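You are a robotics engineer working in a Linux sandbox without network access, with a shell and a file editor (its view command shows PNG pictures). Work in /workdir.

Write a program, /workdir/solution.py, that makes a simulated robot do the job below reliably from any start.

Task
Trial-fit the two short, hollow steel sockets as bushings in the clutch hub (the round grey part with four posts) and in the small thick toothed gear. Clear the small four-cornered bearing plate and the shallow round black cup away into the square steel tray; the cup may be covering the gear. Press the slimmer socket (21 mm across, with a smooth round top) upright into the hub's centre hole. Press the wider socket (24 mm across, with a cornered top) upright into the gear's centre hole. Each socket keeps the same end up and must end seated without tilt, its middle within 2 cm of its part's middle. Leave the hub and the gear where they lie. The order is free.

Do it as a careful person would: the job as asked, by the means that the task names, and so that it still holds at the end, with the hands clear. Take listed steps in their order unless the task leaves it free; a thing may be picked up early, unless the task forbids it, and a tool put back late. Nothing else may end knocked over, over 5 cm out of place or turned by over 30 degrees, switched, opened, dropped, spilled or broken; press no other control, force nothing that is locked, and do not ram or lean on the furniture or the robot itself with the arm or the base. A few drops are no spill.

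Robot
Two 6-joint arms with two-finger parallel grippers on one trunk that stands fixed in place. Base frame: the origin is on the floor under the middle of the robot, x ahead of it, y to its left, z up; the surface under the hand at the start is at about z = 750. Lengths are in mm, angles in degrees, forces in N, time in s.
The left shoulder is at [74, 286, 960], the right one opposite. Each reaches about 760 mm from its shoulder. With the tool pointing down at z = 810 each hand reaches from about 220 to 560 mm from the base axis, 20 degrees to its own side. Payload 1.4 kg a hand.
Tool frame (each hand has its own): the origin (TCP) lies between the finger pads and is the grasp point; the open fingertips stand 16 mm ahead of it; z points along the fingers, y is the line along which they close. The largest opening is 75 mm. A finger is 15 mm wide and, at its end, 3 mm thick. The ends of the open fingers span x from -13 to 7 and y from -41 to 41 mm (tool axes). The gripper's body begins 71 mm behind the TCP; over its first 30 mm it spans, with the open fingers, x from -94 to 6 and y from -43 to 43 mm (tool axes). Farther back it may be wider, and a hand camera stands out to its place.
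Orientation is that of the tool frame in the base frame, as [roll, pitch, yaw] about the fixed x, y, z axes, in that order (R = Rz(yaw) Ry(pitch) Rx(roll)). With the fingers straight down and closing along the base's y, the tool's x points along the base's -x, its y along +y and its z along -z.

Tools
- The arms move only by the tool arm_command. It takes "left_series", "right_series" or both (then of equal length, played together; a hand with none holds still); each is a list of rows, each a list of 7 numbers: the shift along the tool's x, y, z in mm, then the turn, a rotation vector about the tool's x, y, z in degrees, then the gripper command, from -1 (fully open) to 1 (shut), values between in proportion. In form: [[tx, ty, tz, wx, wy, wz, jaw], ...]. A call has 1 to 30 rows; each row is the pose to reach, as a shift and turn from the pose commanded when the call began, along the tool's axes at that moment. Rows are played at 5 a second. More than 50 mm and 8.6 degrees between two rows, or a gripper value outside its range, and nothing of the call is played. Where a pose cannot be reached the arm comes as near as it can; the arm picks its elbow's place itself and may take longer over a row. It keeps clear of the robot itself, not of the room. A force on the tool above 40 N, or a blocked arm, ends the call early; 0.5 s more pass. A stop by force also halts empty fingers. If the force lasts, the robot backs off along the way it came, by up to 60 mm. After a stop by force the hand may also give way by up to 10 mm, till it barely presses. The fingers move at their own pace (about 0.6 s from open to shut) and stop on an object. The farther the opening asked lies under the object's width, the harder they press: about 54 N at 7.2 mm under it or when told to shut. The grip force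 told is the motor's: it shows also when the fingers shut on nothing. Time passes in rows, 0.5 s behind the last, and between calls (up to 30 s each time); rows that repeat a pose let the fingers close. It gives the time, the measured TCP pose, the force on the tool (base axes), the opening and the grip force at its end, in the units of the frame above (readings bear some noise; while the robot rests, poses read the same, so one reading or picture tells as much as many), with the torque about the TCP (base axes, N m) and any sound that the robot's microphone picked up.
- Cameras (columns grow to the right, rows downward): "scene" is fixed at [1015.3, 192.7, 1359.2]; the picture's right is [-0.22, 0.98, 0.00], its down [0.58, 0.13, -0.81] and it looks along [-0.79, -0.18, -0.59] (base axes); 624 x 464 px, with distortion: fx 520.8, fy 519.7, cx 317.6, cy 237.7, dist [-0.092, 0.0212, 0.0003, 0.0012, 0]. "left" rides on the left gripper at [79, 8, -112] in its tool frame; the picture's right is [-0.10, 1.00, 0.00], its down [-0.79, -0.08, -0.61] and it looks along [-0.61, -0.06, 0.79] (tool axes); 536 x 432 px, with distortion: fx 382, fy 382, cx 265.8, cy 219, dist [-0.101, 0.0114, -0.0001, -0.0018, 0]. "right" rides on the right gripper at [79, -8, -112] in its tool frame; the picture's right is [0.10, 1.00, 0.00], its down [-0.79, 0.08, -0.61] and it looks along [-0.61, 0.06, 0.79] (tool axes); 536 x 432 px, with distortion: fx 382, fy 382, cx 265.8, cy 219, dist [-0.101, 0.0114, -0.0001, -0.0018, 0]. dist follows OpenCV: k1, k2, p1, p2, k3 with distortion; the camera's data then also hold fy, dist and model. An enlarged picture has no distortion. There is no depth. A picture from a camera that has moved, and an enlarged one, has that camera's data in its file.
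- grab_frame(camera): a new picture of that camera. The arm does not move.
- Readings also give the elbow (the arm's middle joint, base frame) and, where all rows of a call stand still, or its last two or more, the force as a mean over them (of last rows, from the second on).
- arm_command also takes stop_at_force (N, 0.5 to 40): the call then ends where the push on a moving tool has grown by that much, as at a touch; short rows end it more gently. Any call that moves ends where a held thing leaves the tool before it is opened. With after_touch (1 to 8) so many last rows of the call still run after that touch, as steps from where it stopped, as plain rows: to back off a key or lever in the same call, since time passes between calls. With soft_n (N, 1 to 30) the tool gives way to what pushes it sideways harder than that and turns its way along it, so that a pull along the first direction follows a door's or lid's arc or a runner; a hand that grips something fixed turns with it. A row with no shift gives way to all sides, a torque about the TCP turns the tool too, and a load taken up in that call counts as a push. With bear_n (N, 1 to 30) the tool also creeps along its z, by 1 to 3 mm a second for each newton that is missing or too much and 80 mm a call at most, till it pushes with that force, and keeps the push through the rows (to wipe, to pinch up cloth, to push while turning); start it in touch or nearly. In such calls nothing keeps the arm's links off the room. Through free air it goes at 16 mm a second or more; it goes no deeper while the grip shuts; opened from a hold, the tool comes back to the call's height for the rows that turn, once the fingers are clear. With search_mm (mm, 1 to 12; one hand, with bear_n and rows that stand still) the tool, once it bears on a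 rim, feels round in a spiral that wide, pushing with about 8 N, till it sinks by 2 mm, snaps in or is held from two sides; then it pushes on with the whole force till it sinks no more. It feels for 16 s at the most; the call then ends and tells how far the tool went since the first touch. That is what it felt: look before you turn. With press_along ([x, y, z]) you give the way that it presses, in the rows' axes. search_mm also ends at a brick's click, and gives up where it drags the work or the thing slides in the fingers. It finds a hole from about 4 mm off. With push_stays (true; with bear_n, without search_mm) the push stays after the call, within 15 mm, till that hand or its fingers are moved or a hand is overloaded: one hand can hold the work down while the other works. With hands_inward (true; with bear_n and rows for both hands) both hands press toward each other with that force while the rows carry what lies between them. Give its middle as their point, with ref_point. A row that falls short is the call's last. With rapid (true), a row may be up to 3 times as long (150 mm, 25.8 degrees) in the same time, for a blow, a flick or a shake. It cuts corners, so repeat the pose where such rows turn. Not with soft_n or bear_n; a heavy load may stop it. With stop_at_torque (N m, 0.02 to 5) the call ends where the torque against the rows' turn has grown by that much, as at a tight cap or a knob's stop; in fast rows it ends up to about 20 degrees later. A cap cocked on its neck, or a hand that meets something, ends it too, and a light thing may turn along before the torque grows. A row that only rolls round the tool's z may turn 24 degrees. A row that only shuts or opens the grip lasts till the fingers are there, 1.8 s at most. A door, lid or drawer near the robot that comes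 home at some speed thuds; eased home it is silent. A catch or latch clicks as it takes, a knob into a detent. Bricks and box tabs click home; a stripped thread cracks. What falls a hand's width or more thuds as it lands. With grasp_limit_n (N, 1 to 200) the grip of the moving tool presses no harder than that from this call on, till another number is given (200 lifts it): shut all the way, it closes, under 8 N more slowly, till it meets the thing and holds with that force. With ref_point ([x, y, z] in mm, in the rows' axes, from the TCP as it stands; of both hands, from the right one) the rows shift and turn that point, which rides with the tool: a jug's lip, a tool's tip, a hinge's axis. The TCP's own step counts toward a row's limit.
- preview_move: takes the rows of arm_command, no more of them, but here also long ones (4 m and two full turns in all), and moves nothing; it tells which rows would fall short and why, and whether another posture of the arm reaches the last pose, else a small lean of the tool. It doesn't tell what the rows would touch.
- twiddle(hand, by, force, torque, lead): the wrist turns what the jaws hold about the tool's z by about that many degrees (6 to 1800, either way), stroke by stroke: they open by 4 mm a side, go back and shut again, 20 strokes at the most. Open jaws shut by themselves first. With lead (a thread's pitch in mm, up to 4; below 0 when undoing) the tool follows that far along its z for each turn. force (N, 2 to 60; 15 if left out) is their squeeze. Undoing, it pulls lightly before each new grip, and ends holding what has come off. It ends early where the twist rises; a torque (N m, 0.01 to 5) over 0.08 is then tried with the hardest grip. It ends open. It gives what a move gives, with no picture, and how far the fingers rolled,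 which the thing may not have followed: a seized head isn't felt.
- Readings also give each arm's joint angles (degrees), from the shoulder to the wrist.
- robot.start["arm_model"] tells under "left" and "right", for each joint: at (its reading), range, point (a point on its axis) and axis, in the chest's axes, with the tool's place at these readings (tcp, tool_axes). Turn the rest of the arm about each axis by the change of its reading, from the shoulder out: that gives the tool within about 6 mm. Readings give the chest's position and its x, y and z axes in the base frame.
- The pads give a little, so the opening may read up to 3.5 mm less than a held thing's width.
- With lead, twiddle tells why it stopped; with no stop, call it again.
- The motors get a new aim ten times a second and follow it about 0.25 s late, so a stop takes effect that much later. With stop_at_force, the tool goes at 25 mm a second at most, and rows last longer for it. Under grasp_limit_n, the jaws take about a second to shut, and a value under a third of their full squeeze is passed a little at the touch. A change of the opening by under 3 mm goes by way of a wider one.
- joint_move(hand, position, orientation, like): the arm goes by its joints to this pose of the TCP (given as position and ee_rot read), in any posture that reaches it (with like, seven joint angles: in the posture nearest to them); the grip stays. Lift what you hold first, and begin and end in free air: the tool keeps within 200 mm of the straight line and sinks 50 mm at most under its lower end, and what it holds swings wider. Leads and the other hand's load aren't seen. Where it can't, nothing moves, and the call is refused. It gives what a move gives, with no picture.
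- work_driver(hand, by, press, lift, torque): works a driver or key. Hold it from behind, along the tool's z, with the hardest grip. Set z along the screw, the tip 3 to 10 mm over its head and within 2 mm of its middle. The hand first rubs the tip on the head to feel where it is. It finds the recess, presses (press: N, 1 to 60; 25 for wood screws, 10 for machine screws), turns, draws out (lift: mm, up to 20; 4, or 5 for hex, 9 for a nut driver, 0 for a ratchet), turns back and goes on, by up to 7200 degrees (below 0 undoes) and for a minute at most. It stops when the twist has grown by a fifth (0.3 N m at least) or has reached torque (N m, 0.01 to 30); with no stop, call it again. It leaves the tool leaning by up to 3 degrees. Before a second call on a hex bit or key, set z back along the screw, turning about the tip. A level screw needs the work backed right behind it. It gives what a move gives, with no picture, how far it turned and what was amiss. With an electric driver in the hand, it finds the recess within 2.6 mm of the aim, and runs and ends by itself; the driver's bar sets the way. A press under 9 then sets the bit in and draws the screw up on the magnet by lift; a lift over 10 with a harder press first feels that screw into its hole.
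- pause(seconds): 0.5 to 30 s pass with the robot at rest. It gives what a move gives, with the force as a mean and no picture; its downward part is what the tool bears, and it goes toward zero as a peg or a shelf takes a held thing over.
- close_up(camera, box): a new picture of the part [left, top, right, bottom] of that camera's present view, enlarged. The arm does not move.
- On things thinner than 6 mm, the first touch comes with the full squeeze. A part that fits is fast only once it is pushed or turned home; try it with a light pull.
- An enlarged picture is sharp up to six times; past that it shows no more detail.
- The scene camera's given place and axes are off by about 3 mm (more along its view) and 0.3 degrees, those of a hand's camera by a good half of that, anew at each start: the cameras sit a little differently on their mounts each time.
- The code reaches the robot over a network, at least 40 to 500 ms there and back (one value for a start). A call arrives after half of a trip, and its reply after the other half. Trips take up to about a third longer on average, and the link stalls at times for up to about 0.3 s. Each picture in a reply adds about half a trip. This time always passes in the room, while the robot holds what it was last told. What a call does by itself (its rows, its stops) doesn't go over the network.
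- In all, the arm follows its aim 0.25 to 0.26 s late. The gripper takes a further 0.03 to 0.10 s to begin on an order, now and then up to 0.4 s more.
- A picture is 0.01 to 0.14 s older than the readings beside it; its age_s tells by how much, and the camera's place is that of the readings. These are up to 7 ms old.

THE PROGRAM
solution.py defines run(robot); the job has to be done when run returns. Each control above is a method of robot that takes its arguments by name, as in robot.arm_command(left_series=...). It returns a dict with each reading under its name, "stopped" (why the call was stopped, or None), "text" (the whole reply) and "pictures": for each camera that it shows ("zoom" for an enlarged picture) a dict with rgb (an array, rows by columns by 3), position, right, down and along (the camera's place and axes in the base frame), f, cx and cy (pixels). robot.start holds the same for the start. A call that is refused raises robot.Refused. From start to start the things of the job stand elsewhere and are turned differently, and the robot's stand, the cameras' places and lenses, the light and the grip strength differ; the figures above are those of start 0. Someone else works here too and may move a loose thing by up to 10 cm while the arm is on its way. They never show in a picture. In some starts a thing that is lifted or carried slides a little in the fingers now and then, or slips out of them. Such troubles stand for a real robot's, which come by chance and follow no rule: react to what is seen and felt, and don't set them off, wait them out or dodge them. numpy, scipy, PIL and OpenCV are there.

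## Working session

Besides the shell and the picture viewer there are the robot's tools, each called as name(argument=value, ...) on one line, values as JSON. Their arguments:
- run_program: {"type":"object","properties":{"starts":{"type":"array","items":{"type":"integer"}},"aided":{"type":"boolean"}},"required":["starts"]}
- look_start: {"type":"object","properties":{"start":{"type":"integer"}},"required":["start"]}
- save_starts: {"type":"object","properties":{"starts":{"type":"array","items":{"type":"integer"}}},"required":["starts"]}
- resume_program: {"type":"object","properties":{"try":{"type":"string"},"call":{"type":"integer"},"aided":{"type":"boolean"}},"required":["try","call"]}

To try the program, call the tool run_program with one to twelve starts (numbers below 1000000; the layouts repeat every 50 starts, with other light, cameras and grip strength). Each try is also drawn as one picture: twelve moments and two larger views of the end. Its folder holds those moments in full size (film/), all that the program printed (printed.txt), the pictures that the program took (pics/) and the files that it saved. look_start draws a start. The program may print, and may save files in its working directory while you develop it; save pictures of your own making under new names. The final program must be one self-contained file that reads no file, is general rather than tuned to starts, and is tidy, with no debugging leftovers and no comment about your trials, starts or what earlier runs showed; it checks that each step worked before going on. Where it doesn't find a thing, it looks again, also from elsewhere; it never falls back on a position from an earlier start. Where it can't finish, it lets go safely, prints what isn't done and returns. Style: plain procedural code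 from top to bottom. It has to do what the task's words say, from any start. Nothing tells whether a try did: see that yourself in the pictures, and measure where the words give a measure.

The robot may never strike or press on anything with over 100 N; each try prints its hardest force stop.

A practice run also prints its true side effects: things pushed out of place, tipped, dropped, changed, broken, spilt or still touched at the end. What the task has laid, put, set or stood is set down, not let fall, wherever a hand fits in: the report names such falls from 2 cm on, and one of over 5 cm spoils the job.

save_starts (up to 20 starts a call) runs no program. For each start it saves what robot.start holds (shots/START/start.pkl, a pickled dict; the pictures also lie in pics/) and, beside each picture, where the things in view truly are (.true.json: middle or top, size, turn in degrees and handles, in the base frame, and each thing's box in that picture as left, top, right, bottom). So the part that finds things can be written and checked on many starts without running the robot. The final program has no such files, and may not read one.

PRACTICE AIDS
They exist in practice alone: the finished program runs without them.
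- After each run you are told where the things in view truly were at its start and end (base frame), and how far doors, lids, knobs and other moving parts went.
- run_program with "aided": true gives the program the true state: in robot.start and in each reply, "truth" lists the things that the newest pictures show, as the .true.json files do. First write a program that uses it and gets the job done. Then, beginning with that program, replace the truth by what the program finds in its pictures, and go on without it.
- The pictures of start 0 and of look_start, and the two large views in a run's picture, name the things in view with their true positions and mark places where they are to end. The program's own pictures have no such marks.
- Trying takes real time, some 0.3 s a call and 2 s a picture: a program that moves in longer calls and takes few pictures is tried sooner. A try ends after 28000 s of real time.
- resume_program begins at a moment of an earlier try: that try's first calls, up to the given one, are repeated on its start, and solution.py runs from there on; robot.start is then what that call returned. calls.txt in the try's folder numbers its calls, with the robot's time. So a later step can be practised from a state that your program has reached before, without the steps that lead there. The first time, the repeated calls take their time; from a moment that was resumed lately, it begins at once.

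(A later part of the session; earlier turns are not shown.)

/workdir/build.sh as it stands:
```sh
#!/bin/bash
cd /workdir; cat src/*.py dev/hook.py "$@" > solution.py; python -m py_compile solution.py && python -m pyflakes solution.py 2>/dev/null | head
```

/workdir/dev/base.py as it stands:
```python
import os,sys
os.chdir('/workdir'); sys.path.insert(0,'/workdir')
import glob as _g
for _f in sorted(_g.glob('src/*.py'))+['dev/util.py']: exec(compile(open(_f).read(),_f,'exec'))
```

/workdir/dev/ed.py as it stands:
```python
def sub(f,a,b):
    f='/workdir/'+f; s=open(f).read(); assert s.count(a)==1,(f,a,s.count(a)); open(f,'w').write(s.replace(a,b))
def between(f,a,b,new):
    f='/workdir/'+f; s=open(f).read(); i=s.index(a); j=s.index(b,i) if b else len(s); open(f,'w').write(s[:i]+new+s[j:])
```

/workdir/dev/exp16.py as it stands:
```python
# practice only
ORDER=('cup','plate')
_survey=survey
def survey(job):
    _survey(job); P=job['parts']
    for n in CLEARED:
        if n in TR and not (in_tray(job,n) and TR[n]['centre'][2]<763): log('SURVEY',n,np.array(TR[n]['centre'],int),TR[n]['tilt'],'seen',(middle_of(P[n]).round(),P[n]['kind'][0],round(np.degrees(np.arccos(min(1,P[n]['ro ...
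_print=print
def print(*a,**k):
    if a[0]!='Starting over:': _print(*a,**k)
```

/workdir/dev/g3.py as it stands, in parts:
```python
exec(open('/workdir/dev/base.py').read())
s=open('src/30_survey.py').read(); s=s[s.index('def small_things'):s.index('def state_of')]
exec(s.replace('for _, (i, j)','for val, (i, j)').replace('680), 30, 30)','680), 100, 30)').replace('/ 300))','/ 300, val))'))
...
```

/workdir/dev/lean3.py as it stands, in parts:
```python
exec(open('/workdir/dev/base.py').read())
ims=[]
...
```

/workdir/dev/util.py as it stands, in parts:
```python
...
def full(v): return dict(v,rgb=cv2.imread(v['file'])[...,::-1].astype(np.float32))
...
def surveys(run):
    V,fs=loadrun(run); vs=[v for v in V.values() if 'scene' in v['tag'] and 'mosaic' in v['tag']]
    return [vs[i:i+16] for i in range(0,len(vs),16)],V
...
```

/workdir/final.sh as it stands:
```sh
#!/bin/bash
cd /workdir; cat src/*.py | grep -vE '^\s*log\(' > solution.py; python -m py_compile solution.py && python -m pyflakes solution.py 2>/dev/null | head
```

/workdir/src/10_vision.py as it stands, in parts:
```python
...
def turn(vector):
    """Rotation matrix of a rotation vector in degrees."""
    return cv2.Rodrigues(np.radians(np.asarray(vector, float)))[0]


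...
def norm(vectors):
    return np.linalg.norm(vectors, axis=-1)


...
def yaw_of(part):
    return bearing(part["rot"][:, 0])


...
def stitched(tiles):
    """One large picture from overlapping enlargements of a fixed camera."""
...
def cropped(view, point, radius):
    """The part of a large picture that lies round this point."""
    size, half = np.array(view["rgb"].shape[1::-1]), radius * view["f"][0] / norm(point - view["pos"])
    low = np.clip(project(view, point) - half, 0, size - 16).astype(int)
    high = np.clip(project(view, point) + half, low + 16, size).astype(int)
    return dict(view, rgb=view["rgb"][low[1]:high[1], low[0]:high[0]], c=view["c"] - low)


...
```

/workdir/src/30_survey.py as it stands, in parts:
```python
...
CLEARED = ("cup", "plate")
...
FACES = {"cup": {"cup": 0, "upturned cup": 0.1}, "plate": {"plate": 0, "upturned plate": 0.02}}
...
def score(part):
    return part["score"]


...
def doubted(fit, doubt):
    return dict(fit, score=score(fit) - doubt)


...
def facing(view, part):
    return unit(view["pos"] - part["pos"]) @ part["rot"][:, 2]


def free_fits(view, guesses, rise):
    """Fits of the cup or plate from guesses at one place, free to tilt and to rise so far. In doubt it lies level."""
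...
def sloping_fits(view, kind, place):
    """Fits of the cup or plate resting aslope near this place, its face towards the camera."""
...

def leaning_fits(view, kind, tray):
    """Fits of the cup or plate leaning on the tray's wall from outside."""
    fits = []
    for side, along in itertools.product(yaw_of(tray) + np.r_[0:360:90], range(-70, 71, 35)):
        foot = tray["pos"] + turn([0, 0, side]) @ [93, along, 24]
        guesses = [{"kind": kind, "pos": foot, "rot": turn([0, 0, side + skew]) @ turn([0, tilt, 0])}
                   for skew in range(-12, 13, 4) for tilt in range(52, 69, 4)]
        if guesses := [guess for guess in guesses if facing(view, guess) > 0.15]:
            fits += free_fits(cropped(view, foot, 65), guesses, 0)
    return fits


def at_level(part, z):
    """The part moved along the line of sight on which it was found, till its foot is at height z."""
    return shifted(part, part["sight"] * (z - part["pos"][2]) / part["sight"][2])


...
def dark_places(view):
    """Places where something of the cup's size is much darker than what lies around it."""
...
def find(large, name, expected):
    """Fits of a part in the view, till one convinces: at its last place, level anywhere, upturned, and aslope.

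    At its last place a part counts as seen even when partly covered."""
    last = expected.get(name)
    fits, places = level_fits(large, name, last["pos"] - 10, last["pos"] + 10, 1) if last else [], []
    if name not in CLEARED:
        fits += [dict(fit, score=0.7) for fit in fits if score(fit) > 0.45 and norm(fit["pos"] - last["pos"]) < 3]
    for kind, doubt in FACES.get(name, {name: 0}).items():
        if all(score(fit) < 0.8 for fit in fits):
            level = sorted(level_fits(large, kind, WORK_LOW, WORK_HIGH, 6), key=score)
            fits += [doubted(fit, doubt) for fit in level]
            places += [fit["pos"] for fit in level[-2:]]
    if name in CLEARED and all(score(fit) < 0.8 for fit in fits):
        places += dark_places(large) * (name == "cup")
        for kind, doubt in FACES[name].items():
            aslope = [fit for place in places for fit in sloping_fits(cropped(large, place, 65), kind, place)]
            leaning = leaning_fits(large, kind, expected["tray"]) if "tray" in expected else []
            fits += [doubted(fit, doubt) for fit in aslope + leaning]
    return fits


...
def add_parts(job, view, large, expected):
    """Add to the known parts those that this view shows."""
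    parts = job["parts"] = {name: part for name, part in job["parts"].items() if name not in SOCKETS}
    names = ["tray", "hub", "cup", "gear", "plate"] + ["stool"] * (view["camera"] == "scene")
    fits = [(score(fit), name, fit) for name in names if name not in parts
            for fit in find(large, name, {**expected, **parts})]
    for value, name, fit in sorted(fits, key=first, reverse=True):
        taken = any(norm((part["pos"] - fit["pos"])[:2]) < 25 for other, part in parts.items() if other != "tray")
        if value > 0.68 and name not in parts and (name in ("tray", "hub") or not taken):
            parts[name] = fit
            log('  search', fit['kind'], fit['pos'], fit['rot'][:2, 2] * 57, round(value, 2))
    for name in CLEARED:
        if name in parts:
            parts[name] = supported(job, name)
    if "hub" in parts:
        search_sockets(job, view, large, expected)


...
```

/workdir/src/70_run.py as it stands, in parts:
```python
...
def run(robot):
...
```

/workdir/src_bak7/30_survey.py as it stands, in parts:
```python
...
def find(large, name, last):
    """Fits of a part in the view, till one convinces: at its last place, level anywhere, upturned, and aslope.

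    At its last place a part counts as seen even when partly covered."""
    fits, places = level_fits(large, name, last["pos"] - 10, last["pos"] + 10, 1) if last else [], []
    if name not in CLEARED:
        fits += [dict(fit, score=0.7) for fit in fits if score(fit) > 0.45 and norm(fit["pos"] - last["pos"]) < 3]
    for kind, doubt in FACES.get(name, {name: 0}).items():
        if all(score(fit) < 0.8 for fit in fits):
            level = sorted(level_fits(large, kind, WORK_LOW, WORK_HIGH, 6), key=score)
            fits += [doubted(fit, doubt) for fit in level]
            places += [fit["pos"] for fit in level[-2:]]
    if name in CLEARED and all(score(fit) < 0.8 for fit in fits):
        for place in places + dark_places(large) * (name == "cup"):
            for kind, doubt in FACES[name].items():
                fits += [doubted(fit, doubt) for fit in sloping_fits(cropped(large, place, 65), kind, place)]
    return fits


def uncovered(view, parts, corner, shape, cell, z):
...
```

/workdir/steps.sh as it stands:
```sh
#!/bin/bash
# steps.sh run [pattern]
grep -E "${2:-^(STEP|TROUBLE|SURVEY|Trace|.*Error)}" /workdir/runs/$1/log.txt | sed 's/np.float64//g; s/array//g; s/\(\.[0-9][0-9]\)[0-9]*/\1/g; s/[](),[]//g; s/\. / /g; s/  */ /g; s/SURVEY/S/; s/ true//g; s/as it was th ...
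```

```bash
cd /workdir; for r in $(ls runs | tail -3); do echo "== $r"; ./steps.sh $r '^(STEP|TROUBLE|SURVEY|Trace|.*Error|  tipping)'; done
```

```text
== 047_start13
S cup 476 177 778 68 seen 473 177 776 'c' 68;S plate 650 -31 756 0 seen 648 -30 756 'p' 0;
* cup; tipping 0.56 {'hand': 'left' 'shift': 53.4 -59.6 0 };S cup 507 146 757 180 seen 504 147 758 'u' 0;S plate 650 -31 756 0 seen 648 -30 756 'p' 0;
* cup;TROUBLE the tray is not where it was;S plate 650 -31 756 0 seen 648 -30 756 'p' 0;
* plate;S cup 503 146 757 180 seen 501 147 758 'u' 0;
* cup;
== 048_start24
S cup 359 117 778 68 seen 403 -151 774 'c' 9;S plate 600 -31 756 0 seen 601 -37 756 'p' 0;
* cup;TROUBLE the cup is not there;S cup 359 117 778 68 seen 360 111 776 'c' 70;S plate 600 -31 756 0 seen 601 -37 756 'p' 0;
* cup;S plate 600 -31 756 0 seen 601 -37 756 'p' 0;
* plate;
== 049_start19
S plate 504 262 776 61 seen 432 271 797 'u' 70;
```

```bash
cd /workdir && grep -E "^STEP|search|TROUBLE" runs/047_start13/log.txt | cut -c1-100 | sed 's/  */ /g' | grep -vE "stool|hub|gear"; echo; grep -E "^STEP|search|TROUBLE" runs/048_start24/log.txt | cut -c1-100 | sed 's/  */ /g' | grep -vE "stool|hub|tray" | head -14; echo; grep -E "^STEP|search|TROUBLE" runs/049_start19/log.txt | cut -c1-100 | sed 's/  */ /g'
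```

```text
 search plate [647.6 -30.4 750. ] [0. 0.] 0.96
 search tray [422.8 261.6 750. ] [0. 0.] 0.91
 search cup [467.2 182.2 766.1] [ 35.2 -39.3] 0.86
STEP cup
 search tray [422.5 261.9 750. ] [0. 0.] 0.99
 search plate [647.6 -30.4 750. ] [0. 0.] 0.96
 search upturned cup [504.4 146.7 750. ] [0. 0.] 0.8
STEP cup
TROUBLE the tray is not where it was
 search tray [429. 291.1 750. ] [0. 0.] 0.99
 search plate [647.6 -30.4 750. ] [0. 0.] 0.96
 search upturned cup [404.6 344. 774. ] [-35.6 39.5] 0.81
STEP plate
 search tray [429. 291.1 750. ] [0. 0.] 0.99
 search plate [423.4 240.1 750. ] [0. 0.] 0.95
 search upturned cup [501.2 146.8 750. ] [0. 0.] 0.77
STEP cup
 search tray [429. 291.1 750. ] [0. 0.] 0.99
 search plate [423.5 240.1 750. ] [0. 0.] 0.95
 search upturned cup [453.1 316. 750. ] [0. 0.] 0.79

 search plate [601.1 -36.5 750. ] [0. 0.] 0.97
 search gear [ 411.3 -165.3 750. ] [0. 0.] 0.93
 search cup [ 420. -190.7 730.1] [9.2 0.5] 0.69
STEP cup
TROUBLE the cup is not where it was thought to be
 search plate [601.1 -36.5 750. ] [0. 0.] 0.97
 search gear [ 411.3 -165.3 750. ] [0. 0.] 0.93
 search cup [363.3 116.7 774. ] [-24.8 -47.3] 0.73
STEP cup
 search plate [601.1 -36.5 750. ] [0. 0.] 0.97
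 search cup [387.7 209. 758. ] [0. 0.] 0.96
 search gear [ 411.3 -165.3 750. ] [0. 0.] 0.93
STEP plate
 search cup [387.7 209. 758. ] [0. 0.] 0.96

 search tray [427.7 345.9 750. ] [0. 0.] 0.95
 search cup [458.8 352.7 758. ] [0. 0.] 0.95
 search hub [556.5 77.9 750. ] [0. 0.] 0.93
 search stool [663.3 401.3 750. ] [0. 0.] 0.88
 search gear [456.3 -62.3 750. ] [0. 0.] 0.76
 search upturned plate [442.4 272.6 774. ] [ 9.6 -52.7] 0.85
```

```bash
cd /workdir && cat > /tmp/e.py <<'E'
exec(open('/workdir/dev/ed.py').read())
f='src/30_survey.py'
sub(f,'''        places += dark_places(large) * (name == "cup")
        for kind, doubt in FACES[name].items():
            aslope = [fit for place in places for fit in sloping_fits(cropped(large, place, 65), kind, place)]
            leaning = leaning_fits(large, kind, expected["tray"]) if "tray" in expected else []
            fits += [doubted(fit, doubt) for fit in aslope + leaning]
''','''        for place in places + dark_places(large) * (name == "cup"):
            for kind, doubt in FACES[name].items():
                fits += [doubted(fit, doubt) for fit in sloping_fits(cropped(large, place, 65), kind, place)]
        if "tray" in expected:
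            fits += leaning_fits(large, name, expected["tray"])
''')
E
python /tmp/e.py; cat > dev/lean4.py <<'E'
exec(open('/workdir/dev/base.py').read())
from multiprocessing import Pool
def one(run):
    S,V=surveys(run); large=stitched([full(v) for v in S[-1]])
    tray=[v['parts']['tray'] for v in V.values() if 'tray' in v['parts']][-1]
    return run.split('start')[1],[round(max(map(score,leaning_fits(large,n,tray)),default=0),2) for n in CLEARED]
cv2.setNumThreads(1)
R=[os.path.basename(r) for r in sorted(glob.glob('runs/04[0-9]_*')) if os.path.exists(r+'/pics') and len(os.listdir(r+'/pics'))>30]
with Pool(2) as p: print(str(p.map(one,R)).replace("'","").replace('(','').replace(')','').replace(',',''))
E
time python dev/lean4.py
```

```text
[108 [0.63 0.58] 51 [0.56 0.55] 52 [0.8 0.77] 55 [0.65 0.57] 57 [0.7 0.74] 60 [0.68 0.62] 61 [0.74 0.6] 62 [0.67 0.59] 57 [0.81 0.72] 63 [0.68 0.55] 64 [0.65 0.76] 65 [0.63 0.74] 66 [0.89 0.73] 67 [0.69 0.6] 68 [0.79 0.67] 69 [0.66 0.62] 11 [0.63 0.86] 14 [0.71 0.62] 18 [0.65 0.72] 22 [0.81 0.61] 28 [0.66 0.51] 7 [0.78 0.65] 70 [0.66 0.61] 71 [0.5 0.63] 72 [0.66 0.57] 73 [0.75 0.62] 74 [0.63 0.6] 75 [0.82 0.66] 76 [0.64 0.58] 77 [0.69 0.6] 78 [0.64 0.56] 79 [0.6 0.54] 80 [0.6 0.72] 81 [0.67 0.81] 82 [0.66 0.9] 83 [0.64 0.5] 84 [0.6 0.54] 85 [0.89 0.83] 86 [0.63 0.52] 87 [0.89 0.84] 100 [0.63 0.57] 101 [0.78 0.73] 102 [0.64 0.89] 103 [0.69 0.65] 104 [0.81 0.66] 105 [0.64 0.65] 106 [0.59 0.8] 158 [0.64 0.57] 88 [0.79 0.61] 89 [0.65 0.59] 13 [0.6 0.81] 15 [0.65 0.76] 16 [0.78 0.65] 19 [0.73 0.62] 24 [0.74 0.52] 26 [0.82 0.58] 13 [0.65 0.72] 24 [0.65 0.55] 19 [0.73 0.63]]
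real	6m55.122s
user	13m30.425s
sys	0m10.372s
```

```bash
cd /workdir && cat > dev/lean4.py <<'E'
exec(open('/workdir/dev/base.py').read())
from multiprocessing import Pool
def one(run):
    S,V=surveys(run); large=stitched([full(v) for v in S[-1]])
    tray=[v['parts']['tray'] for v in V.values() if 'tray' in v['parts']][-1]
    return [(k,facing(large,f),score(f)) for k,n in enumerate(CLEARED) for f in leaning_fits(large,n,tray)]
cv2.setNumThreads(1)
R=[os.path.basename(r) for r in sorted(glob.glob('runs/04[0-6]_*')) if os.path.exists(r+'/pics') and len(os.listdir(r+'/pics'))>30]
with Pool(2) as p: A=np.array(sum(p.map(one,R),[]))
for lo in np.arange(0.15,0.8,0.05): print(round(lo,2),[np.sort(A[(A[:,0]==k)&(A[:,1]>lo)&(A[:,1]<=lo+0.05),2])[-2:] for k in (0,1)])
E
sed -i 's/facing(view, guess) > 0.15\]/facing(view, guess) > 0.25]/' src/30_survey.py; time python dev/lean4.py | sed 's/array//g'
```

```text
0.15 [([0.69, 0.69]), ([0.65, 0.66])]
0.2 [([0.68, 0.74]), ([0.58, 0.58])]
0.25 [([0.63, 0.63]), ([0.53, 0.54])]
0.3 [([0.59, 0.6 ]), ([0.48, 0.49])]
0.35 [([0.53, 0.53]), ([0.6, 0.6])]
0.4 [([0.47, 0.47]), ([0.62, 0.62])]
0.45 [([0.46, 0.47]), ([0.4 , 0.62])]
0.5 [([0.5, 0.5]), ([0.35, 0.36])]
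0.55 [([0.4, 0.4]), ([0.29, 0.37])]
0.6 [([0.56, 0.56]), ([0.4, 0.4])]
0.65 [([0.54, 0.57]), ([0.25, 0.32])]
0.7 [([0.3 , 0.45]), ([0.24, 0.27])]
0.75 [([0.27, 0.27]), ([0.25, 0.25])]
real	6m2.960s
user	11m47.846s
sys	0m11.320s
```

```bash
cd /workdir && cat > /tmp/e.py <<'E'
exec(open('/workdir/dev/ed.py').read())
f='src/30_survey.py'
between(f,'def leaning_fits','def at_level','''def leaning_fits(view, kind, tray):
    """Fits of the cup or plate leaning on the tray from outside. Seen edge-on, it would look like the tray's rim."""
    fits = []
    for side, along in itertools.product(yaw_of(tray) + np.r_[0:360:90], range(-70, 71, 35)):
        foot = tray["pos"] + turn([0, 0, side]) @ [93, along, 24]
        guesses = [{"kind": kind, "pos": foot, "rot": turn([0, 0, side + skew]) @ turn([0, tilt, 0])}
                   for skew in range(-12, 13, 4) for tilt in (60, 64, 68)]
        if guesses := [guess for guess in guesses if facing(view, guess) > 0.3]:
            fits += free_fits(cropped(view, foot, 65), guesses, 0)
    return [fit for fit in fits if facing(view, fit) > 0.3]


''')
sub(f,'''        taken = any(norm((part["pos"] - fit["pos"])[:2]) < 25 for other, part in parts.items() if other != "tray")
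''','''        taken = any(norm(part["pos"] - at_level(fit, part["pos"][2])["pos"]) < 25
                    for other, part in parts.items() if other != "tray")
''')
E
python /tmp/e.py; ./build.sh dev/exp16.py
```

```text
(no output)
```

resume_program(try="046_start19", call=199, aided=true)

```text
start 19: the program ran to its end; ended at 869 s after 225 calls; force stops 0; side effects: none; picture: runs/050_start19/film.png
truly, at the start (base frame, mm): clutch lifter plate middle [595.0, 192.0, 756.0], turned -12.0 degrees; steel soaking tray middle [432.0, 348.0, 770.0], turned 102.0 degrees; socket middle [358.0, 28.0, 764.0], turned -18.0 degrees; clutch hub middle [560.0, 80.0, 766.0], turned -90.0 degrees; oil spinner cup middle [460.0, -60.0, 772.0], turned -90.0 degrees; socket middle [473.0, -146.0, 764.0], turned -134.0 degrees; primary drive gear middle [460.0, -60.0, 757.0], turned -90.0 degrees; wire brush middle [365.0, -420.0, 770.0], turned 88.0 degrees
truly, at the end (base frame, mm): clutch lifter plate middle [406.0, 310.0, 760.0], turned 14.0 degrees; steel soaking tray middle [430.0, 356.0, 770.0], turned 105.0 degrees; socket middle [358.0, 28.0, 764.0], turned -18.0 degrees; clutch hub middle [560.0, 80.0, 766.0], turned -90.0 degrees; oil spinner cup middle [461.0, 361.0, 761.0], turned 41.0 degrees; socket middle [473.0, -146.0, 764.0], turned -134.0 degrees; primary drive gear middle [460.0, -60.0, 757.0], turned -90.0 degrees; wire brush middle [365.0, -420.0, 770.0], turned 88.0 degrees; oily grey rag middle [390.0, -700.0, 758.0], its own corners [[451.0, -623.0, 751.0], [485.0, -712.0, 751.0], [361.0, -806.0, 751.0], [301.0, -689.0, 749.0]], 72% lying open; blue plastic scraper middle [474.0, -394.0, 761.0], turned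 85.0 degrees
All done.
real 547 s, cpu 281, calls 225, pics 175
```

```bash
cd /workdir; for r in $(ls runs | tail -1); do echo "== $r"; ./steps.sh $r '^(STEP|TROUBLE|SURVEY|Trace|.*Error|  tipping)'; done
```

```text
== 050_start19
S plate 504 262 776 61 seen 498 256 780 'p' 64;
* plate;TROUBLE the fingers have missed the plate;S plate 513 268 774 50 seen 510 266 777 'p' 49;
* plate;
```

```bash
cd /workdir && cp -r src src_bak8 && ./final.sh && wc -l solution.py && awk 'length>120' solution.py | wc -l && grep -nE "log\(|print\(|open\(|import |pickle|truth" solution.py | grep -v "np.log" && python -m pycodestyle --max-line-length=120 solution.py 2>&1 | head -5; md5sum solution.py
```

```text
1812 solution.py
0
10:import contextlib
11:import itertools
13:import cv2
14:import numpy as np
15:from scipy.optimize import least_squares
16:from scipy.spatial.transform import Rotation
1765:            print("While letting go:", trouble)
1809:            print("Starting over:", trouble)
1812:    print("Not done: " + ", ".join(undone) if undone else "All done.")
python3.13: No module named pycodestyle
b0bf1dd385d12e7c8e278e1b1afa4642  solution.py
```

run_program(starts=[40,41,42,43,44,45,46,47,48,49])

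```text
start 40: the program ran to its end; ended at 616 s after 344 calls; force stops 0; side effects: none; picture: runs/051_start40/film.png
truly, at the start (base frame, mm): clutch lifter plate middle [600.0, 19.0, 756.0], turned -90.0 degrees; steel soaking tray middle [351.0, 238.0, 770.0], turned 153.0 degrees; socket middle [285.0, 8.0, 764.0], turned 52.0 degrees; clutch hub middle [510.0, 30.0, 766.0], turned -90.0 degrees; oil spinner cup middle [410.0, -110.0, 772.0], turned -90.0 degrees; socket middle [350.0, -242.0, 764.0], turned 125.0 degrees; primary drive gear middle [410.0, -110.0, 757.0], turned -90.0 degrees; wire brush middle [315.0, -470.0, 770.0], turned 88.0 degrees
truly, at the end (base frame, mm): clutch lifter plate middle [302.0, 220.0, 760.0], turned -55.0 degrees; steel soaking tray middle [351.0, 238.0, 770.0], turned 153.0 degrees; socket middle [510.0, 28.0, 768.0], turned 90.0 degrees; clutch hub middle [510.0, 28.0, 766.0], turned -90.0 degrees; oil spinner cup middle [381.0, 221.0, 761.0], turned -54.0 degrees; socket middle [410.0, -110.0, 765.0], turned 148.0 degrees; primary drive gear middle [409.0, -110.0, 757.0], turned -90.0 degrees; wire brush middle [315.0, -470.0, 770.0], turned 88.0 degrees; oily grey rag middle [340.0, -750.0, 758.0], its own corners [[401.0, -673.0, 751.0], [435.0, -762.0, 751.0], [311.0, -856.0, 751.0], [251.0, -739.0, 749.0]], 72% lying open; blue plastic scraper middle [424.0, -444.0, 761.0], turned 85.0 degrees
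All done.

start 41: the program ran to its end; ended at 645 s after 390 calls; force stops 0; side effects: none; picture: runs/051_start41/film.png
truly, at the start (base frame, mm): clutch lifter plate middle [650.0, -31.0, 756.0], turned -90.0 degrees; steel soaking tray middle [426.0, 215.0, 770.0], turned 12.0 degrees; socket middle [532.0, 61.0, 764.0], turned -99.0 degrees; clutch hub middle [560.0, -20.0, 766.0], turned -90.0 degrees; oil spinner cup middle [460.0, -160.0, 772.0], turned -90.0 degrees; socket middle [367.0, -194.0, 764.0], turned -95.0 degrees; primary drive gear middle [460.0, -160.0, 757.0], turned -90.0 degrees; wire brush middle [365.0, -520.0, 770.0], turned 88.0 degrees
truly, at the end (base frame, mm): clutch lifter plate middle [396.0, 173.0, 760.0], turned -87.0 degrees; steel soaking tray middle [426.0, 215.0, 770.0], turned 12.0 degrees; socket middle [556.0, -20.0, 768.0], turned -90.0 degrees; clutch hub middle [556.0, -20.0, 766.0], turned -90.0 degrees; oil spinner cup middle [461.0, 223.0, 761.0], turned -52.0 degrees; socket middle [461.0, -159.0, 765.0], turned -111.0 degrees; primary drive gear middle [461.0, -159.0, 757.0], turned -92.0 degrees; wire brush middle [365.0, -520.0, 770.0], turned 88.0 degrees; oily grey rag middle [390.0, -800.0, 758.0], its own corners [[451.0, -723.0, 751.0], [485.0, -812.0, 751.0], [361.0, -906.0, 751.0], [301.0, -789.0, 749.0]], 72% lying open; blue plastic scraper middle [474.0, -494.0, 761.0], turned 85.0 degrees
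All done.

start 42: the program ran to its end; ended at 2638 s after 1545 calls; force stops 0; side effects: none; picture: runs/051_start42/film.png
truly, at the start (base frame, mm): clutch lifter plate middle [650.0, 19.0, 756.0], turned -90.0 degrees; steel soaking tray middle [416.0, 191.0, 770.0], turned -86.0 degrees; socket middle [422.0, -28.0, 764.0], turned -42.0 degrees; clutch hub middle [560.0, 30.0, 766.0], turned -90.0 degrees; oil spinner cup middle [460.0, -110.0, 772.0], turned -90.0 degrees; socket middle [429.0, -285.0, 764.0], turned 76.0 degrees; primary drive gear middle [460.0, -110.0, 757.0], turned -90.0 degrees; wire brush middle [365.0, -470.0, 770.0], turned 88.0 degrees; blue plastic scraper middle [474.0, -444.0, 761.0], turned 85.0 degrees; used clutch spring middle [688.0, -107.0, 762.0], turned -123.0 degrees; low round stool middle [666.0, 353.0, 833.0], turned -90.0 degrees
truly, at the end (base frame, mm): clutch lifter plate middle [382.0, 150.0, 760.0], turned -69.0 degrees; steel soaking tray middle [416.0, 191.0, 770.0], turned -86.0 degrees; socket middle [564.0, 26.0, 781.0], turned -45.0 degrees; clutch hub middle [562.0, 28.0, 766.0], turned -90.0 degrees; oil spinner cup middle [450.0, 194.0, 761.0], turned -59.0 degrees; socket middle [461.0, -110.0, 765.0], turned 69.0 degrees; primary drive gear middle [461.0, -110.0, 757.0], turned -91.0 degrees; wire brush middle [365.0, -470.0, 770.0], turned 88.0 degrees; oily grey rag middle [390.0, -750.0, 758.0], its own corners [[451.0, -673.0, 751.0], [485.0, -762.0, 751.0], [361.0, -856.0, 751.0], [301.0, -739.0, 749.0]], 72% lying open; blue plastic scraper middle [474.0, -444.0, 761.0], turned 85.0 degrees
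Starting over: the hub is not where it was thought to be
Starting over: the slim socket does not stand in the hub
Starting over: no hand gets round the fallen slim socket
Starting over: the slim socket is not as it was thought to be
Starting over: the slim socket is not as it was thought to be
Starting over: the slim socket is not as it was thought to be
Starting over: the slim socket is not as it was thought to be
Starting over: the slim socket is not as it was thought to be
Starting over: no hand gets round the fallen slim socket
Not done: slim

start 43: the program ran to its end; ended at 587 s after 418 calls; force stops 0; side effects: none; picture: runs/051_start43/film.png
truly, at the start (base frame, mm): clutch lifter plate middle [628.0, 99.0, 756.0], turned -164.0 degrees; steel soaking tray middle [389.0, 166.0, 770.0], turned 6.0 degrees; socket middle [460.0, -81.0, 764.0], turned -178.0 degrees; clutch hub middle [560.0, -20.0, 766.0], turned -90.0 degrees; oil spinner cup middle [460.0, -160.0, 772.0], turned -90.0 degrees; socket middle [337.0, -236.0, 764.0], turned -81.0 degrees; primary drive gear middle [460.0, -160.0, 757.0], turned -90.0 degrees; wire brush middle [365.0, -520.0, 770.0], turned 88.0 degrees; low round stool middle [666.0, 303.0, 833.0], turned -90.0 degrees
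truly, at the end (base frame, mm): clutch lifter plate middle [420.0, 205.0, 760.0], turned -144.0 degrees; steel soaking tray middle [389.0, 166.0, 770.0], turned 6.0 degrees; socket middle [561.0, -21.0, 768.0], turned -130.0 degrees; clutch hub middle [561.0, -21.0, 766.0], turned -85.0 degrees; oil spinner cup middle [392.0, 130.0, 761.0], turned -27.0 degrees; socket middle [460.0, -159.0, 765.0], turned -111.0 degrees; primary drive gear middle [460.0, -160.0, 757.0], turned -91.0 degrees; wire brush middle [365.0, -520.0, 770.0], turned 88.0 degrees; blue plastic scraper middle [474.0, -494.0, 761.0], turned 85.0 degrees; oily grey rag middle [390.0, -800.0, 758.0], its own corners [[451.0, -723.0, 751.0], [485.0, -812.0, 751.0], [361.0, -906.0, 751.0], [301.0, -789.0, 749.0]], 72% lying open
All done.

start 44: the program ran to its end; ended at 599 s after 316 calls; force stops 0; side effects: none; picture: runs/051_start44/film.png
truly, at the start (base frame, mm): clutch lifter plate middle [650.0, -31.0, 756.0], turned -90.0 degrees; steel soaking tray middle [421.0, 201.0, 770.0], turned 63.0 degrees; socket middle [435.0, -97.0, 764.0], turned 126.0 degrees; clutch hub middle [560.0, -20.0, 766.0], turned -90.0 degrees; oil spinner cup middle [460.0, -160.0, 772.0], turned -90.0 degrees; socket middle [533.0, -189.0, 764.0], turned -9.0 degrees; primary drive gear middle [460.0, -160.0, 757.0], turned -90.0 degrees; wire brush middle [365.0, -520.0, 770.0], turned 88.0 degrees; low round stool middle [666.0, 303.0, 833.0], turned -90.0 degrees
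truly, at the end (base frame, mm): clutch lifter plate middle [403.0, 248.0, 760.0], turned -36.0 degrees; steel soaking tray middle [421.0, 201.0, 770.0], turned 63.0 degrees; socket middle [560.0, -22.0, 768.0], turned 134.0 degrees; clutch hub middle [560.0, -22.0, 766.0], turned -91.0 degrees; oil spinner cup middle [405.0, 169.0, 761.0], turned -55.0 degrees; socket middle [461.0, -160.0, 765.0], turned 3.0 degrees; primary drive gear middle [461.0, -159.0, 757.0], turned -93.0 degrees; wire brush middle [365.0, -520.0, 770.0], turned 88.0 degrees; oily grey rag middle [390.0, -800.0, 758.0], its own corners [[451.0, -723.0, 751.0], [485.0, -812.0, 751.0], [361.0, -906.0, 751.0], [301.0, -789.0, 749.0]], 72% lying open; blue plastic scraper middle [474.0, -494.0, 761.0], turned 85.0 degrees
All done.

start 45: the program ran to its end; ended at 757 s after 500 calls; force stops 0; side effects: none; picture: runs/051_start45/film.png
truly, at the start (base frame, mm): clutch lifter plate middle [650.0, 19.0, 756.0], turned -90.0 degrees; steel soaking tray middle [414.0, 288.0, 770.0], turned -139.0 degrees; socket middle [433.0, 42.0, 764.0], turned 23.0 degrees; clutch hub middle [525.0, 38.0, 766.0], turned 179.0 degrees; oil spinner cup middle [460.0, -110.0, 772.0], turned -90.0 degrees; socket middle [514.0, -295.0, 764.0], turned 39.0 degrees; primary drive gear middle [460.0, -110.0, 757.0], turned -90.0 degrees; wire brush middle [365.0, -470.0, 770.0], turned 88.0 degrees
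truly, at the end (base frame, mm): clutch lifter plate middle [407.0, 236.0, 760.0], turned -75.0 degrees; steel soaking tray middle [414.0, 288.0, 770.0], turned -139.0 degrees; socket middle [525.0, 37.0, 768.0], turned 45.0 degrees; clutch hub middle [525.0, 37.0, 766.0], turned 180.0 degrees; oil spinner cup middle [438.0, 312.0, 761.0], turned -27.0 degrees; socket middle [461.0, -110.0, 765.0], turned 69.0 degrees; primary drive gear middle [461.0, -111.0, 757.0], turned -91.0 degrees; wire brush middle [365.0, -470.0, 770.0], turned 88.0 degrees; oily grey rag middle [390.0, -750.0, 758.0], its own corners [[451.0, -673.0, 751.0], [485.0, -762.0, 751.0], [361.0, -856.0, 751.0], [301.0, -739.0, 749.0]], 72% lying open; blue plastic scraper middle [474.0, -444.0, 761.0], turned 85.0 degrees
Starting over: the left arm was stopped: stopped in row 9 (left hand): the held thing left the tool; the commanded pose is now the measured one
Starting over: the socket sits askew in the fingers
All done.

start 46: the program ran to its end; ended at 822 s after 443 calls; force stops 0; side effects: none; picture: runs/051_start46/film.png
truly, at the start (base frame, mm): clutch lifter plate middle [650.0, 69.0, 756.0], turned -90.0 degrees; steel soaking tray middle [499.0, 249.0, 770.0], turned -90.0 degrees; socket middle [387.0, -45.0, 764.0], turned 54.0 degrees; clutch hub middle [560.0, 80.0, 766.0], turned -90.0 degrees; oil spinner cup middle [460.0, -60.0, 772.0], turned -90.0 degrees; socket middle [415.0, -149.0, 764.0], turned 145.0 degrees; primary drive gear middle [460.0, -60.0, 757.0], turned -90.0 degrees; wire brush middle [365.0, -420.0, 770.0], turned 88.0 degrees; blue plastic scraper middle [474.0, -394.0, 761.0], turned 85.0 degrees; low round stool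 middle [666.0, 403.0, 833.0], turned -90.0 degrees; small nut middle [704.0, 243.0, 752.0], turned -80.0 degrees; used clutch spring middle [688.0, -57.0, 762.0], turned -123.0 degrees
truly, at the end (base frame, mm): clutch lifter plate middle [534.0, 215.0, 760.0], turned -91.0 degrees; steel soaking tray middle [500.0, 249.0, 770.0], turned -90.0 degrees; socket middle [558.0, 76.0, 768.0], turned 91.0 degrees; clutch hub middle [558.0, 76.0, 766.0], turned -89.0 degrees; oil spinner cup middle [463.0, 250.0, 761.0], turned -55.0 degrees; socket middle [462.0, -61.0, 765.0], turned 136.0 degrees; primary drive gear middle [462.0, -61.0, 757.0], turned -87.0 degrees; wire brush middle [365.0, -420.0, 770.0], turned 88.0 degrees; oily grey rag middle [390.0, -700.0, 758.0], its own corners [[451.0, -623.0, 751.0], [485.0, -712.0, 751.0], [361.0, -806.0, 751.0], [301.0, -689.0, 749.0]], 72% lying open; blue plastic scraper middle [474.0, -394.0, 761.0], turned 85.0 degrees
All done.

start 47: the program ran to its end; ended at 707 s after 415 calls; force stops 0; side effects: none; picture: runs/051_start47/film.png
truly, at the start (base frame, mm): clutch lifter plate middle [600.0, 69.0, 756.0], turned -90.0 degrees; steel soaking tray middle [367.0, 321.0, 770.0], turned 82.0 degrees; socket middle [363.0, 43.0, 764.0], turned 167.0 degrees; clutch hub middle [510.0, 80.0, 766.0], turned -90.0 degrees; oil spinner cup middle [410.0, -60.0, 772.0], turned -90.0 degrees; socket middle [457.0, -153.0, 764.0], turned 175.0 degrees; primary drive gear middle [410.0, -60.0, 757.0], turned -90.0 degrees; wire brush middle [315.0, -420.0, 770.0], turned 88.0 degrees; used clutch spring middle [638.0, -57.0, 762.0], turned -123.0 degrees; small nut middle [654.0,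 243.0, 752.0], turned -80.0 degrees; low round stool middle [616.0, 403.0, 833.0], turned -90.0 degrees; used clutch spring middle [648.0, -41.0, 762.0], turned -123.0 degrees; blue plastic scraper middle [424.0, -394.0, 761.0], turned 85.0 degrees; used clutch spring middle [658.0, -25.0, 762.0], turned -123.0 degrees
truly, at the end (base frame, mm): clutch lifter plate middle [336.0, 362.0, 760.0], turned -58.0 degrees; steel soaking tray middle [367.0, 321.0, 770.0], turned 82.0 degrees; socket middle [510.0, 80.0, 768.0], turned -134.0 degrees; clutch hub middle [510.0, 80.0, 766.0], turned -89.0 degrees; oil spinner cup middle [400.0, 317.0, 761.0], turned -41.0 degrees; socket middle [412.0, -61.0, 765.0], turned -160.0 degrees; primary drive gear middle [412.0, -61.0, 757.0], turned -87.0 degrees; wire brush middle [315.0, -420.0, 770.0], turned 88.0 degrees; oily grey rag middle [340.0, -700.0, 758.0], its own corners [[401.0, -623.0, 751.0], [435.0, -712.0, 751.0], [311.0, -806.0, 751.0], [251.0, -689.0, 749.0]], 72% lying open; blue plastic scraper middle [424.0, -394.0, 761.0], turned 85.0 degrees
All done.

start 48: the program ran to its end; ended at 619 s after 362 calls; force stops 0; side effects: none; picture: runs/051_start48/film.png
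truly, at the start (base frame, mm): clutch lifter plate middle [650.0, -31.0, 756.0], turned -90.0 degrees; steel soaking tray middle [412.0, 239.0, 770.0], turned 60.0 degrees; socket middle [389.0, -148.0, 764.0], turned -81.0 degrees; clutch hub middle [428.0, -8.0, 766.0], turned 59.0 degrees; oil spinner cup middle [460.0, -160.0, 772.0], turned -90.0 degrees; socket middle [351.0, -327.0, 764.0], turned 131.0 degrees; primary drive gear middle [460.0, -160.0, 757.0], turned -90.0 degrees; wire brush middle [365.0, -520.0, 770.0], turned 88.0 degrees; blue plastic scraper middle [474.0, -494.0, 761.0], turned 85.0 degrees
truly, at the end (base frame, mm): clutch lifter plate middle [394.0, 285.0, 760.0], turned -53.0 degrees; steel soaking tray middle [412.0, 239.0, 770.0], turned 60.0 degrees; socket middle [429.0, -8.0, 768.0], turned -76.0 degrees; clutch hub middle [429.0, -8.0, 766.0], turned 59.0 degrees; oil spinner cup middle [392.0, 209.0, 761.0], turned -52.0 degrees; socket middle [460.0, -161.0, 765.0], turned 121.0 degrees; primary drive gear middle [461.0, -161.0, 757.0], turned -91.0 degrees; wire brush middle [365.0, -520.0, 770.0], turned 88.0 degrees; blue plastic scraper middle [474.0, -494.0, 761.0], turned 85.0 degrees; oily grey rag middle [390.0, -800.0, 758.0], its own corners [[451.0, -723.0, 751.0], [485.0, -812.0, 751.0], [361.0, -906.0, 751.0], [301.0, -789.0, 749.0]], 72% lying open
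Starting over: the wide socket is not as it was thought to be
All done.

start 49: the program ran to its end; ended at 637 s after 384 calls; force stops 0; side effects: none; picture: runs/051_start49/film.png
truly, at the start (base frame, mm): clutch lifter plate middle [600.0, 69.0, 756.0], turned -90.0 degrees; steel soaking tray middle [370.0, 299.0, 770.0], turned 23.0 degrees; socket middle [389.0, 147.0, 764.0], turned 12.0 degrees; clutch hub middle [449.0, 43.0, 766.0], turned 176.0 degrees; oil spinner cup middle [410.0, -60.0, 772.0], turned -90.0 degrees; socket middle [318.0, -213.0, 764.0], turned 120.0 degrees; primary drive gear middle [410.0, -60.0, 757.0], turned -90.0 degrees; wire brush middle [315.0, -420.0, 770.0], turned 88.0 degrees; used clutch spring middle [638.0, -57.0, 762.0], turned -123.0 degrees; used clutch spring middle [648.0, -41.0, 762.0], turned -123.0 degrees; low round stool middle [616.0, 403.0, 833.0], turned -90.0 degrees; blue plastic scraper middle [424.0, -394.0, 761.0], turned 85.0 degrees; used clutch spring middle [658.0, -25.0, 762.0], turned -123.0 degrees
truly, at the end (base frame, mm): clutch lifter plate middle [421.0, 279.0, 760.0], turned -77.0 degrees; steel soaking tray middle [370.0, 299.0, 770.0], turned 23.0 degrees; socket middle [451.0, 44.0, 768.0], turned 43.0 degrees; clutch hub middle [451.0, 44.0, 766.0], turned 178.0 degrees; oil spinner cup middle [334.0, 285.0, 761.0], turned -47.0 degrees; socket middle [411.0, -60.0, 765.0], turned 145.0 degrees; primary drive gear middle [411.0, -60.0, 757.0], turned -92.0 degrees; wire brush middle [315.0, -420.0, 770.0], turned 88.0 degrees; oily grey rag middle [340.0, -700.0, 758.0], its own corners [[401.0, -623.0, 751.0], [435.0, -712.0, 751.0], [311.0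, -806.0, 751.0], [251.0, -689.0, 749.0]], 72% lying open; blue plastic scraper middle [424.0, -394.0, 761.0], turned 85.0 degrees; long cover bolt middle [335.0, -890.0, 758.0], turned 166.0 degrees; long cover bolt middle [321.0, -890.0, 758.0], turned -7.0 degrees
Starting over: the left arm was stopped: stopped in row 9 (left hand): the held thing left the tool; the commanded pose is now the measured one
All done.
```

```bash
cd /workdir && cp solution.py solution_v051.py && ls runs/051_start42 runs/051_start42/film && ls runs/051_start42/pics | wc -l && head -3 runs/051_start42/calls.txt | cut -c1-200; ls runs/051_start42/pics | sed -n 300,303p; python - <<'E'
import re
L=open('/workdir/runs/051_start42/calls.txt').read().split('\n')
print(L[400][:300]); print(L[401][:300])
E
```

```text
runs/051_start42:
calls.txt
film
film.png
pics
printed.txt
solution.py

runs/051_start42/film:
00_0s.png
01_71s.png
02_175s.png
03_276s.png
04_508s.png
05_731s.png
06_1018s.png
07_1229s.png
08_1634s.png
09_1981s.png
10_2429s.png
11_2638s.png
2470
1 0.1 s grab_frame
2 0.2 s close_up
3 4.1 s arm_command
1090_zoom.png
1094_right.json
1094_right.png
1095_zoom.json
401 596.1 s close_up
402 596.3 s close_up
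```

View /workdir/runs/051_start42/film.png

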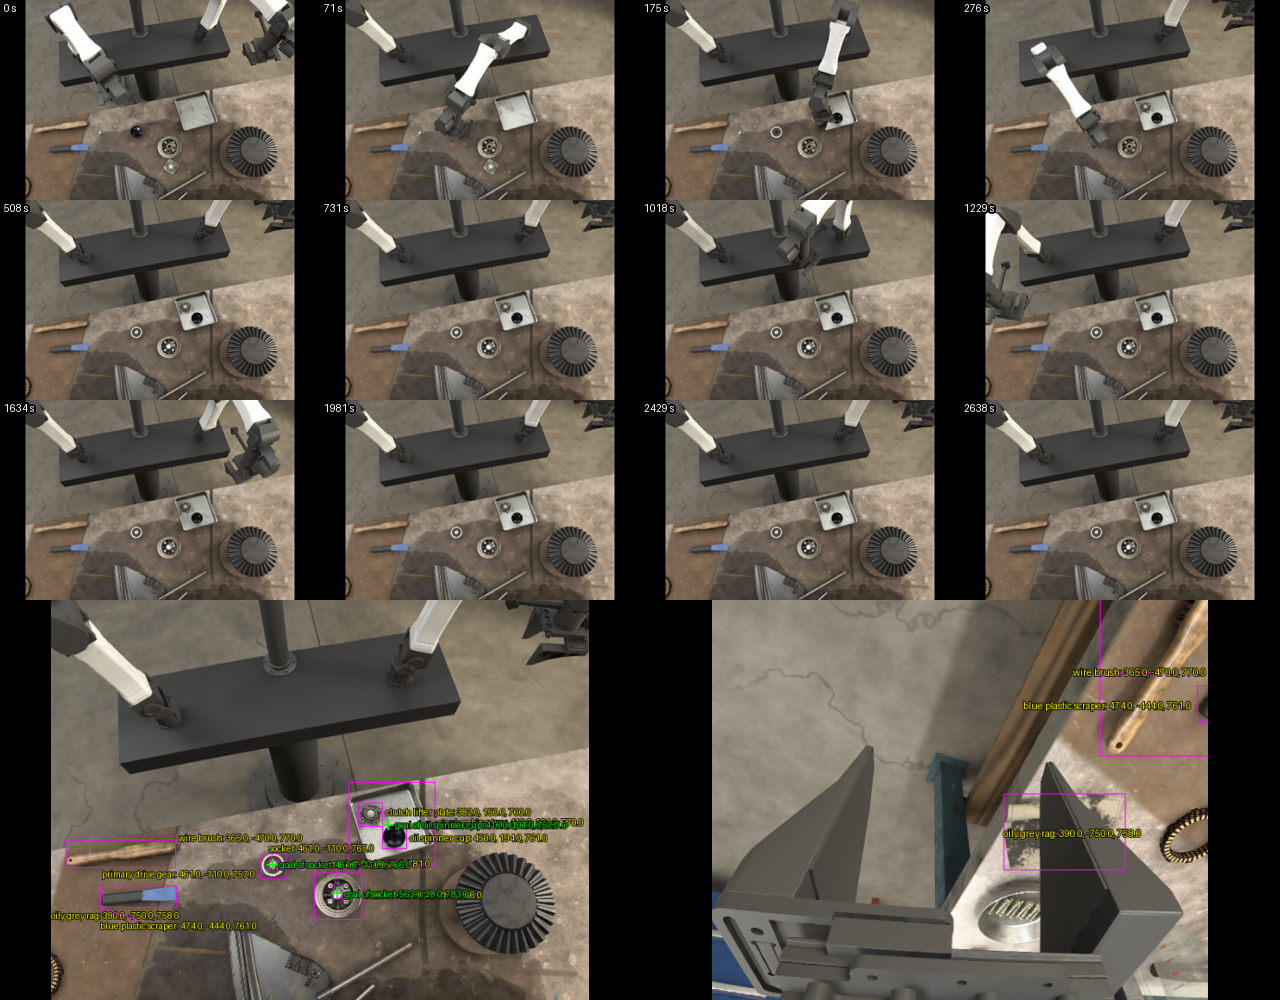

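```bash
cd /workdir && python - <<'E'
import os,glob
L=[l.split() for l in open('/workdir/runs/051_start42/calls.txt').read().strip().split('\n')]
P={int(os.path.basename(f).split('_')[0]):os.path.basename(f).split('_')[1][0] for f in glob.glob('/workdir/runs/051_start42/pics/*.png')}
print(sorted(P)[:12], len(P), max(P))
s=''
for l in L[200:480]:
    n=int(l[0]); c=P.get(n,'.')
    s+= (f' {n}{c}' if c in 'lrs' else c)
print(s)
E
```

```text
[0, 1, 2, 4, 5, 8, 9, 10, 11, 12, 13, 14] 1233 1603
z.. 204r. 206r. 208r.. 211r... 215r. 217r. 219r. 221rzz.... 228szzzzzzzzzzzzzzzzz.zzz. 251l. 253l. 255l.. 258lz... 263l. 265l.. 268lz. 271l... 275l. 277l. 279lzz... 285l.. 288l.... 293l.. 296l.... 301l. 303l.. 306l.. 309l 310lzz... 316l.. 319l.. 322l. 324l. 326l. 328l. 330l. 332l. 334l.. 337l. 339l. 341l... 345l. 347l.... 352l.... 357l. 359l.. 362l. 364lzz.. 369szzzzzzzzzzzzzzzzzzzz.. 392l. 394l. 396l... 400l. 402lzz... 408l. 410lzz. 414l... 418l. 420lzz.. 425l. 427l. 429l....... 437szzzzzzzzzzzzzzzzzzzz. 459l.. 462l. 464l.. 467lzz.. 472szzzzzzzz
```

```bash
cd /workdir && cat > /tmp/m.py <<'E'
import cv2,glob,sys,numpy as np
run=sys.argv[1]; ims=[]
for n in sys.argv[2:]:
    f=glob.glob(f'/workdir/runs/{run}/pics/{int(n):03d}_*.png')[0]; im=cv2.imread(f)
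    if 'zoom' not in f: im=im[150:330,175:355]
    else: h=im.shape[0]; w=im.shape[1]; im=im[:,(w-h)//2:(w+h)//2]
    im=cv2.resize(im,(250,250),interpolation=cv2.INTER_CUBIC); im=(255*(im/255)**0.75).astype(np.uint8); cv2.putText(im,n,(3,14),0,0.5,(0,255,255),1); ims.append(im)
while len(ims)%5: ims.append(0*ims[0])
cv2.imwrite('/workdir/v/a.png',np.vstack([np.hstack(ims[i:i+5]) for i in range(0,len(ims),5)]))
E
python /tmp/m.py 051_start42 285 288 293 296 301 303 306 309 310 311 312 316 319 322 324 326 328 330 332 334 337 339 341 345 347
```

```text
(no output)
```

View /workdir/v/a.png

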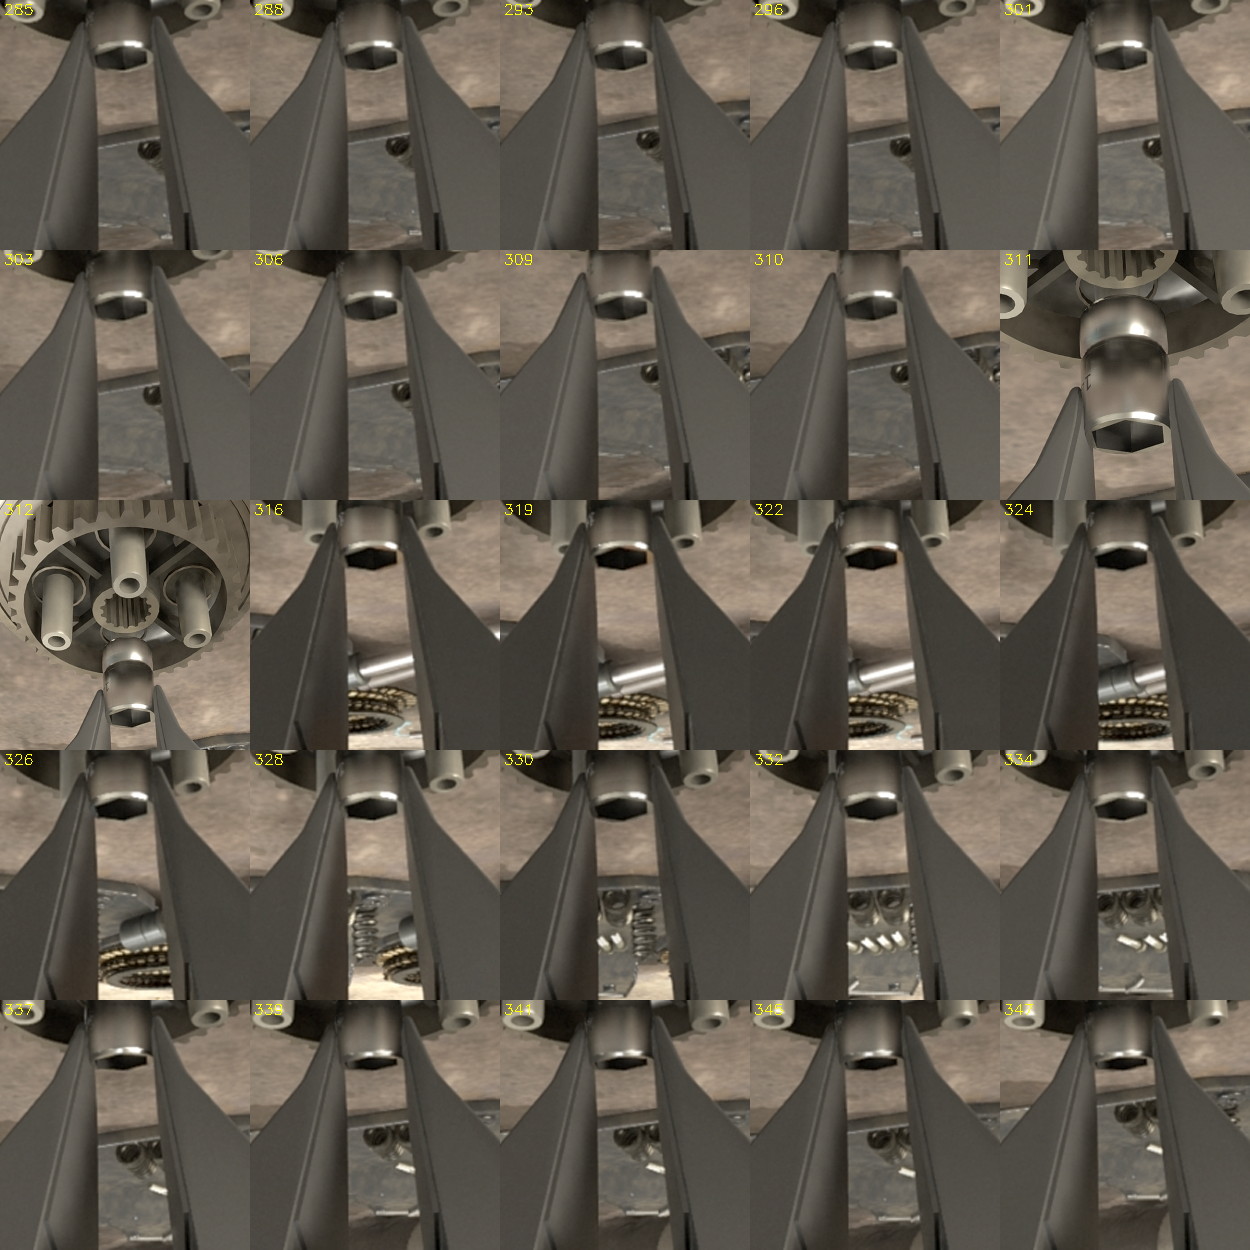

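```bash
cd /workdir && sed -i 's/im\[150:330,175:355\]/im[50:250,165:365]/; s/(250,250)/(230,230)/' /tmp/m.py && python /tmp/m.py 051_start42 334 337 339 341 345 347 352 357 359 362 364 365 366 403 404
```

```text
(no output)
```

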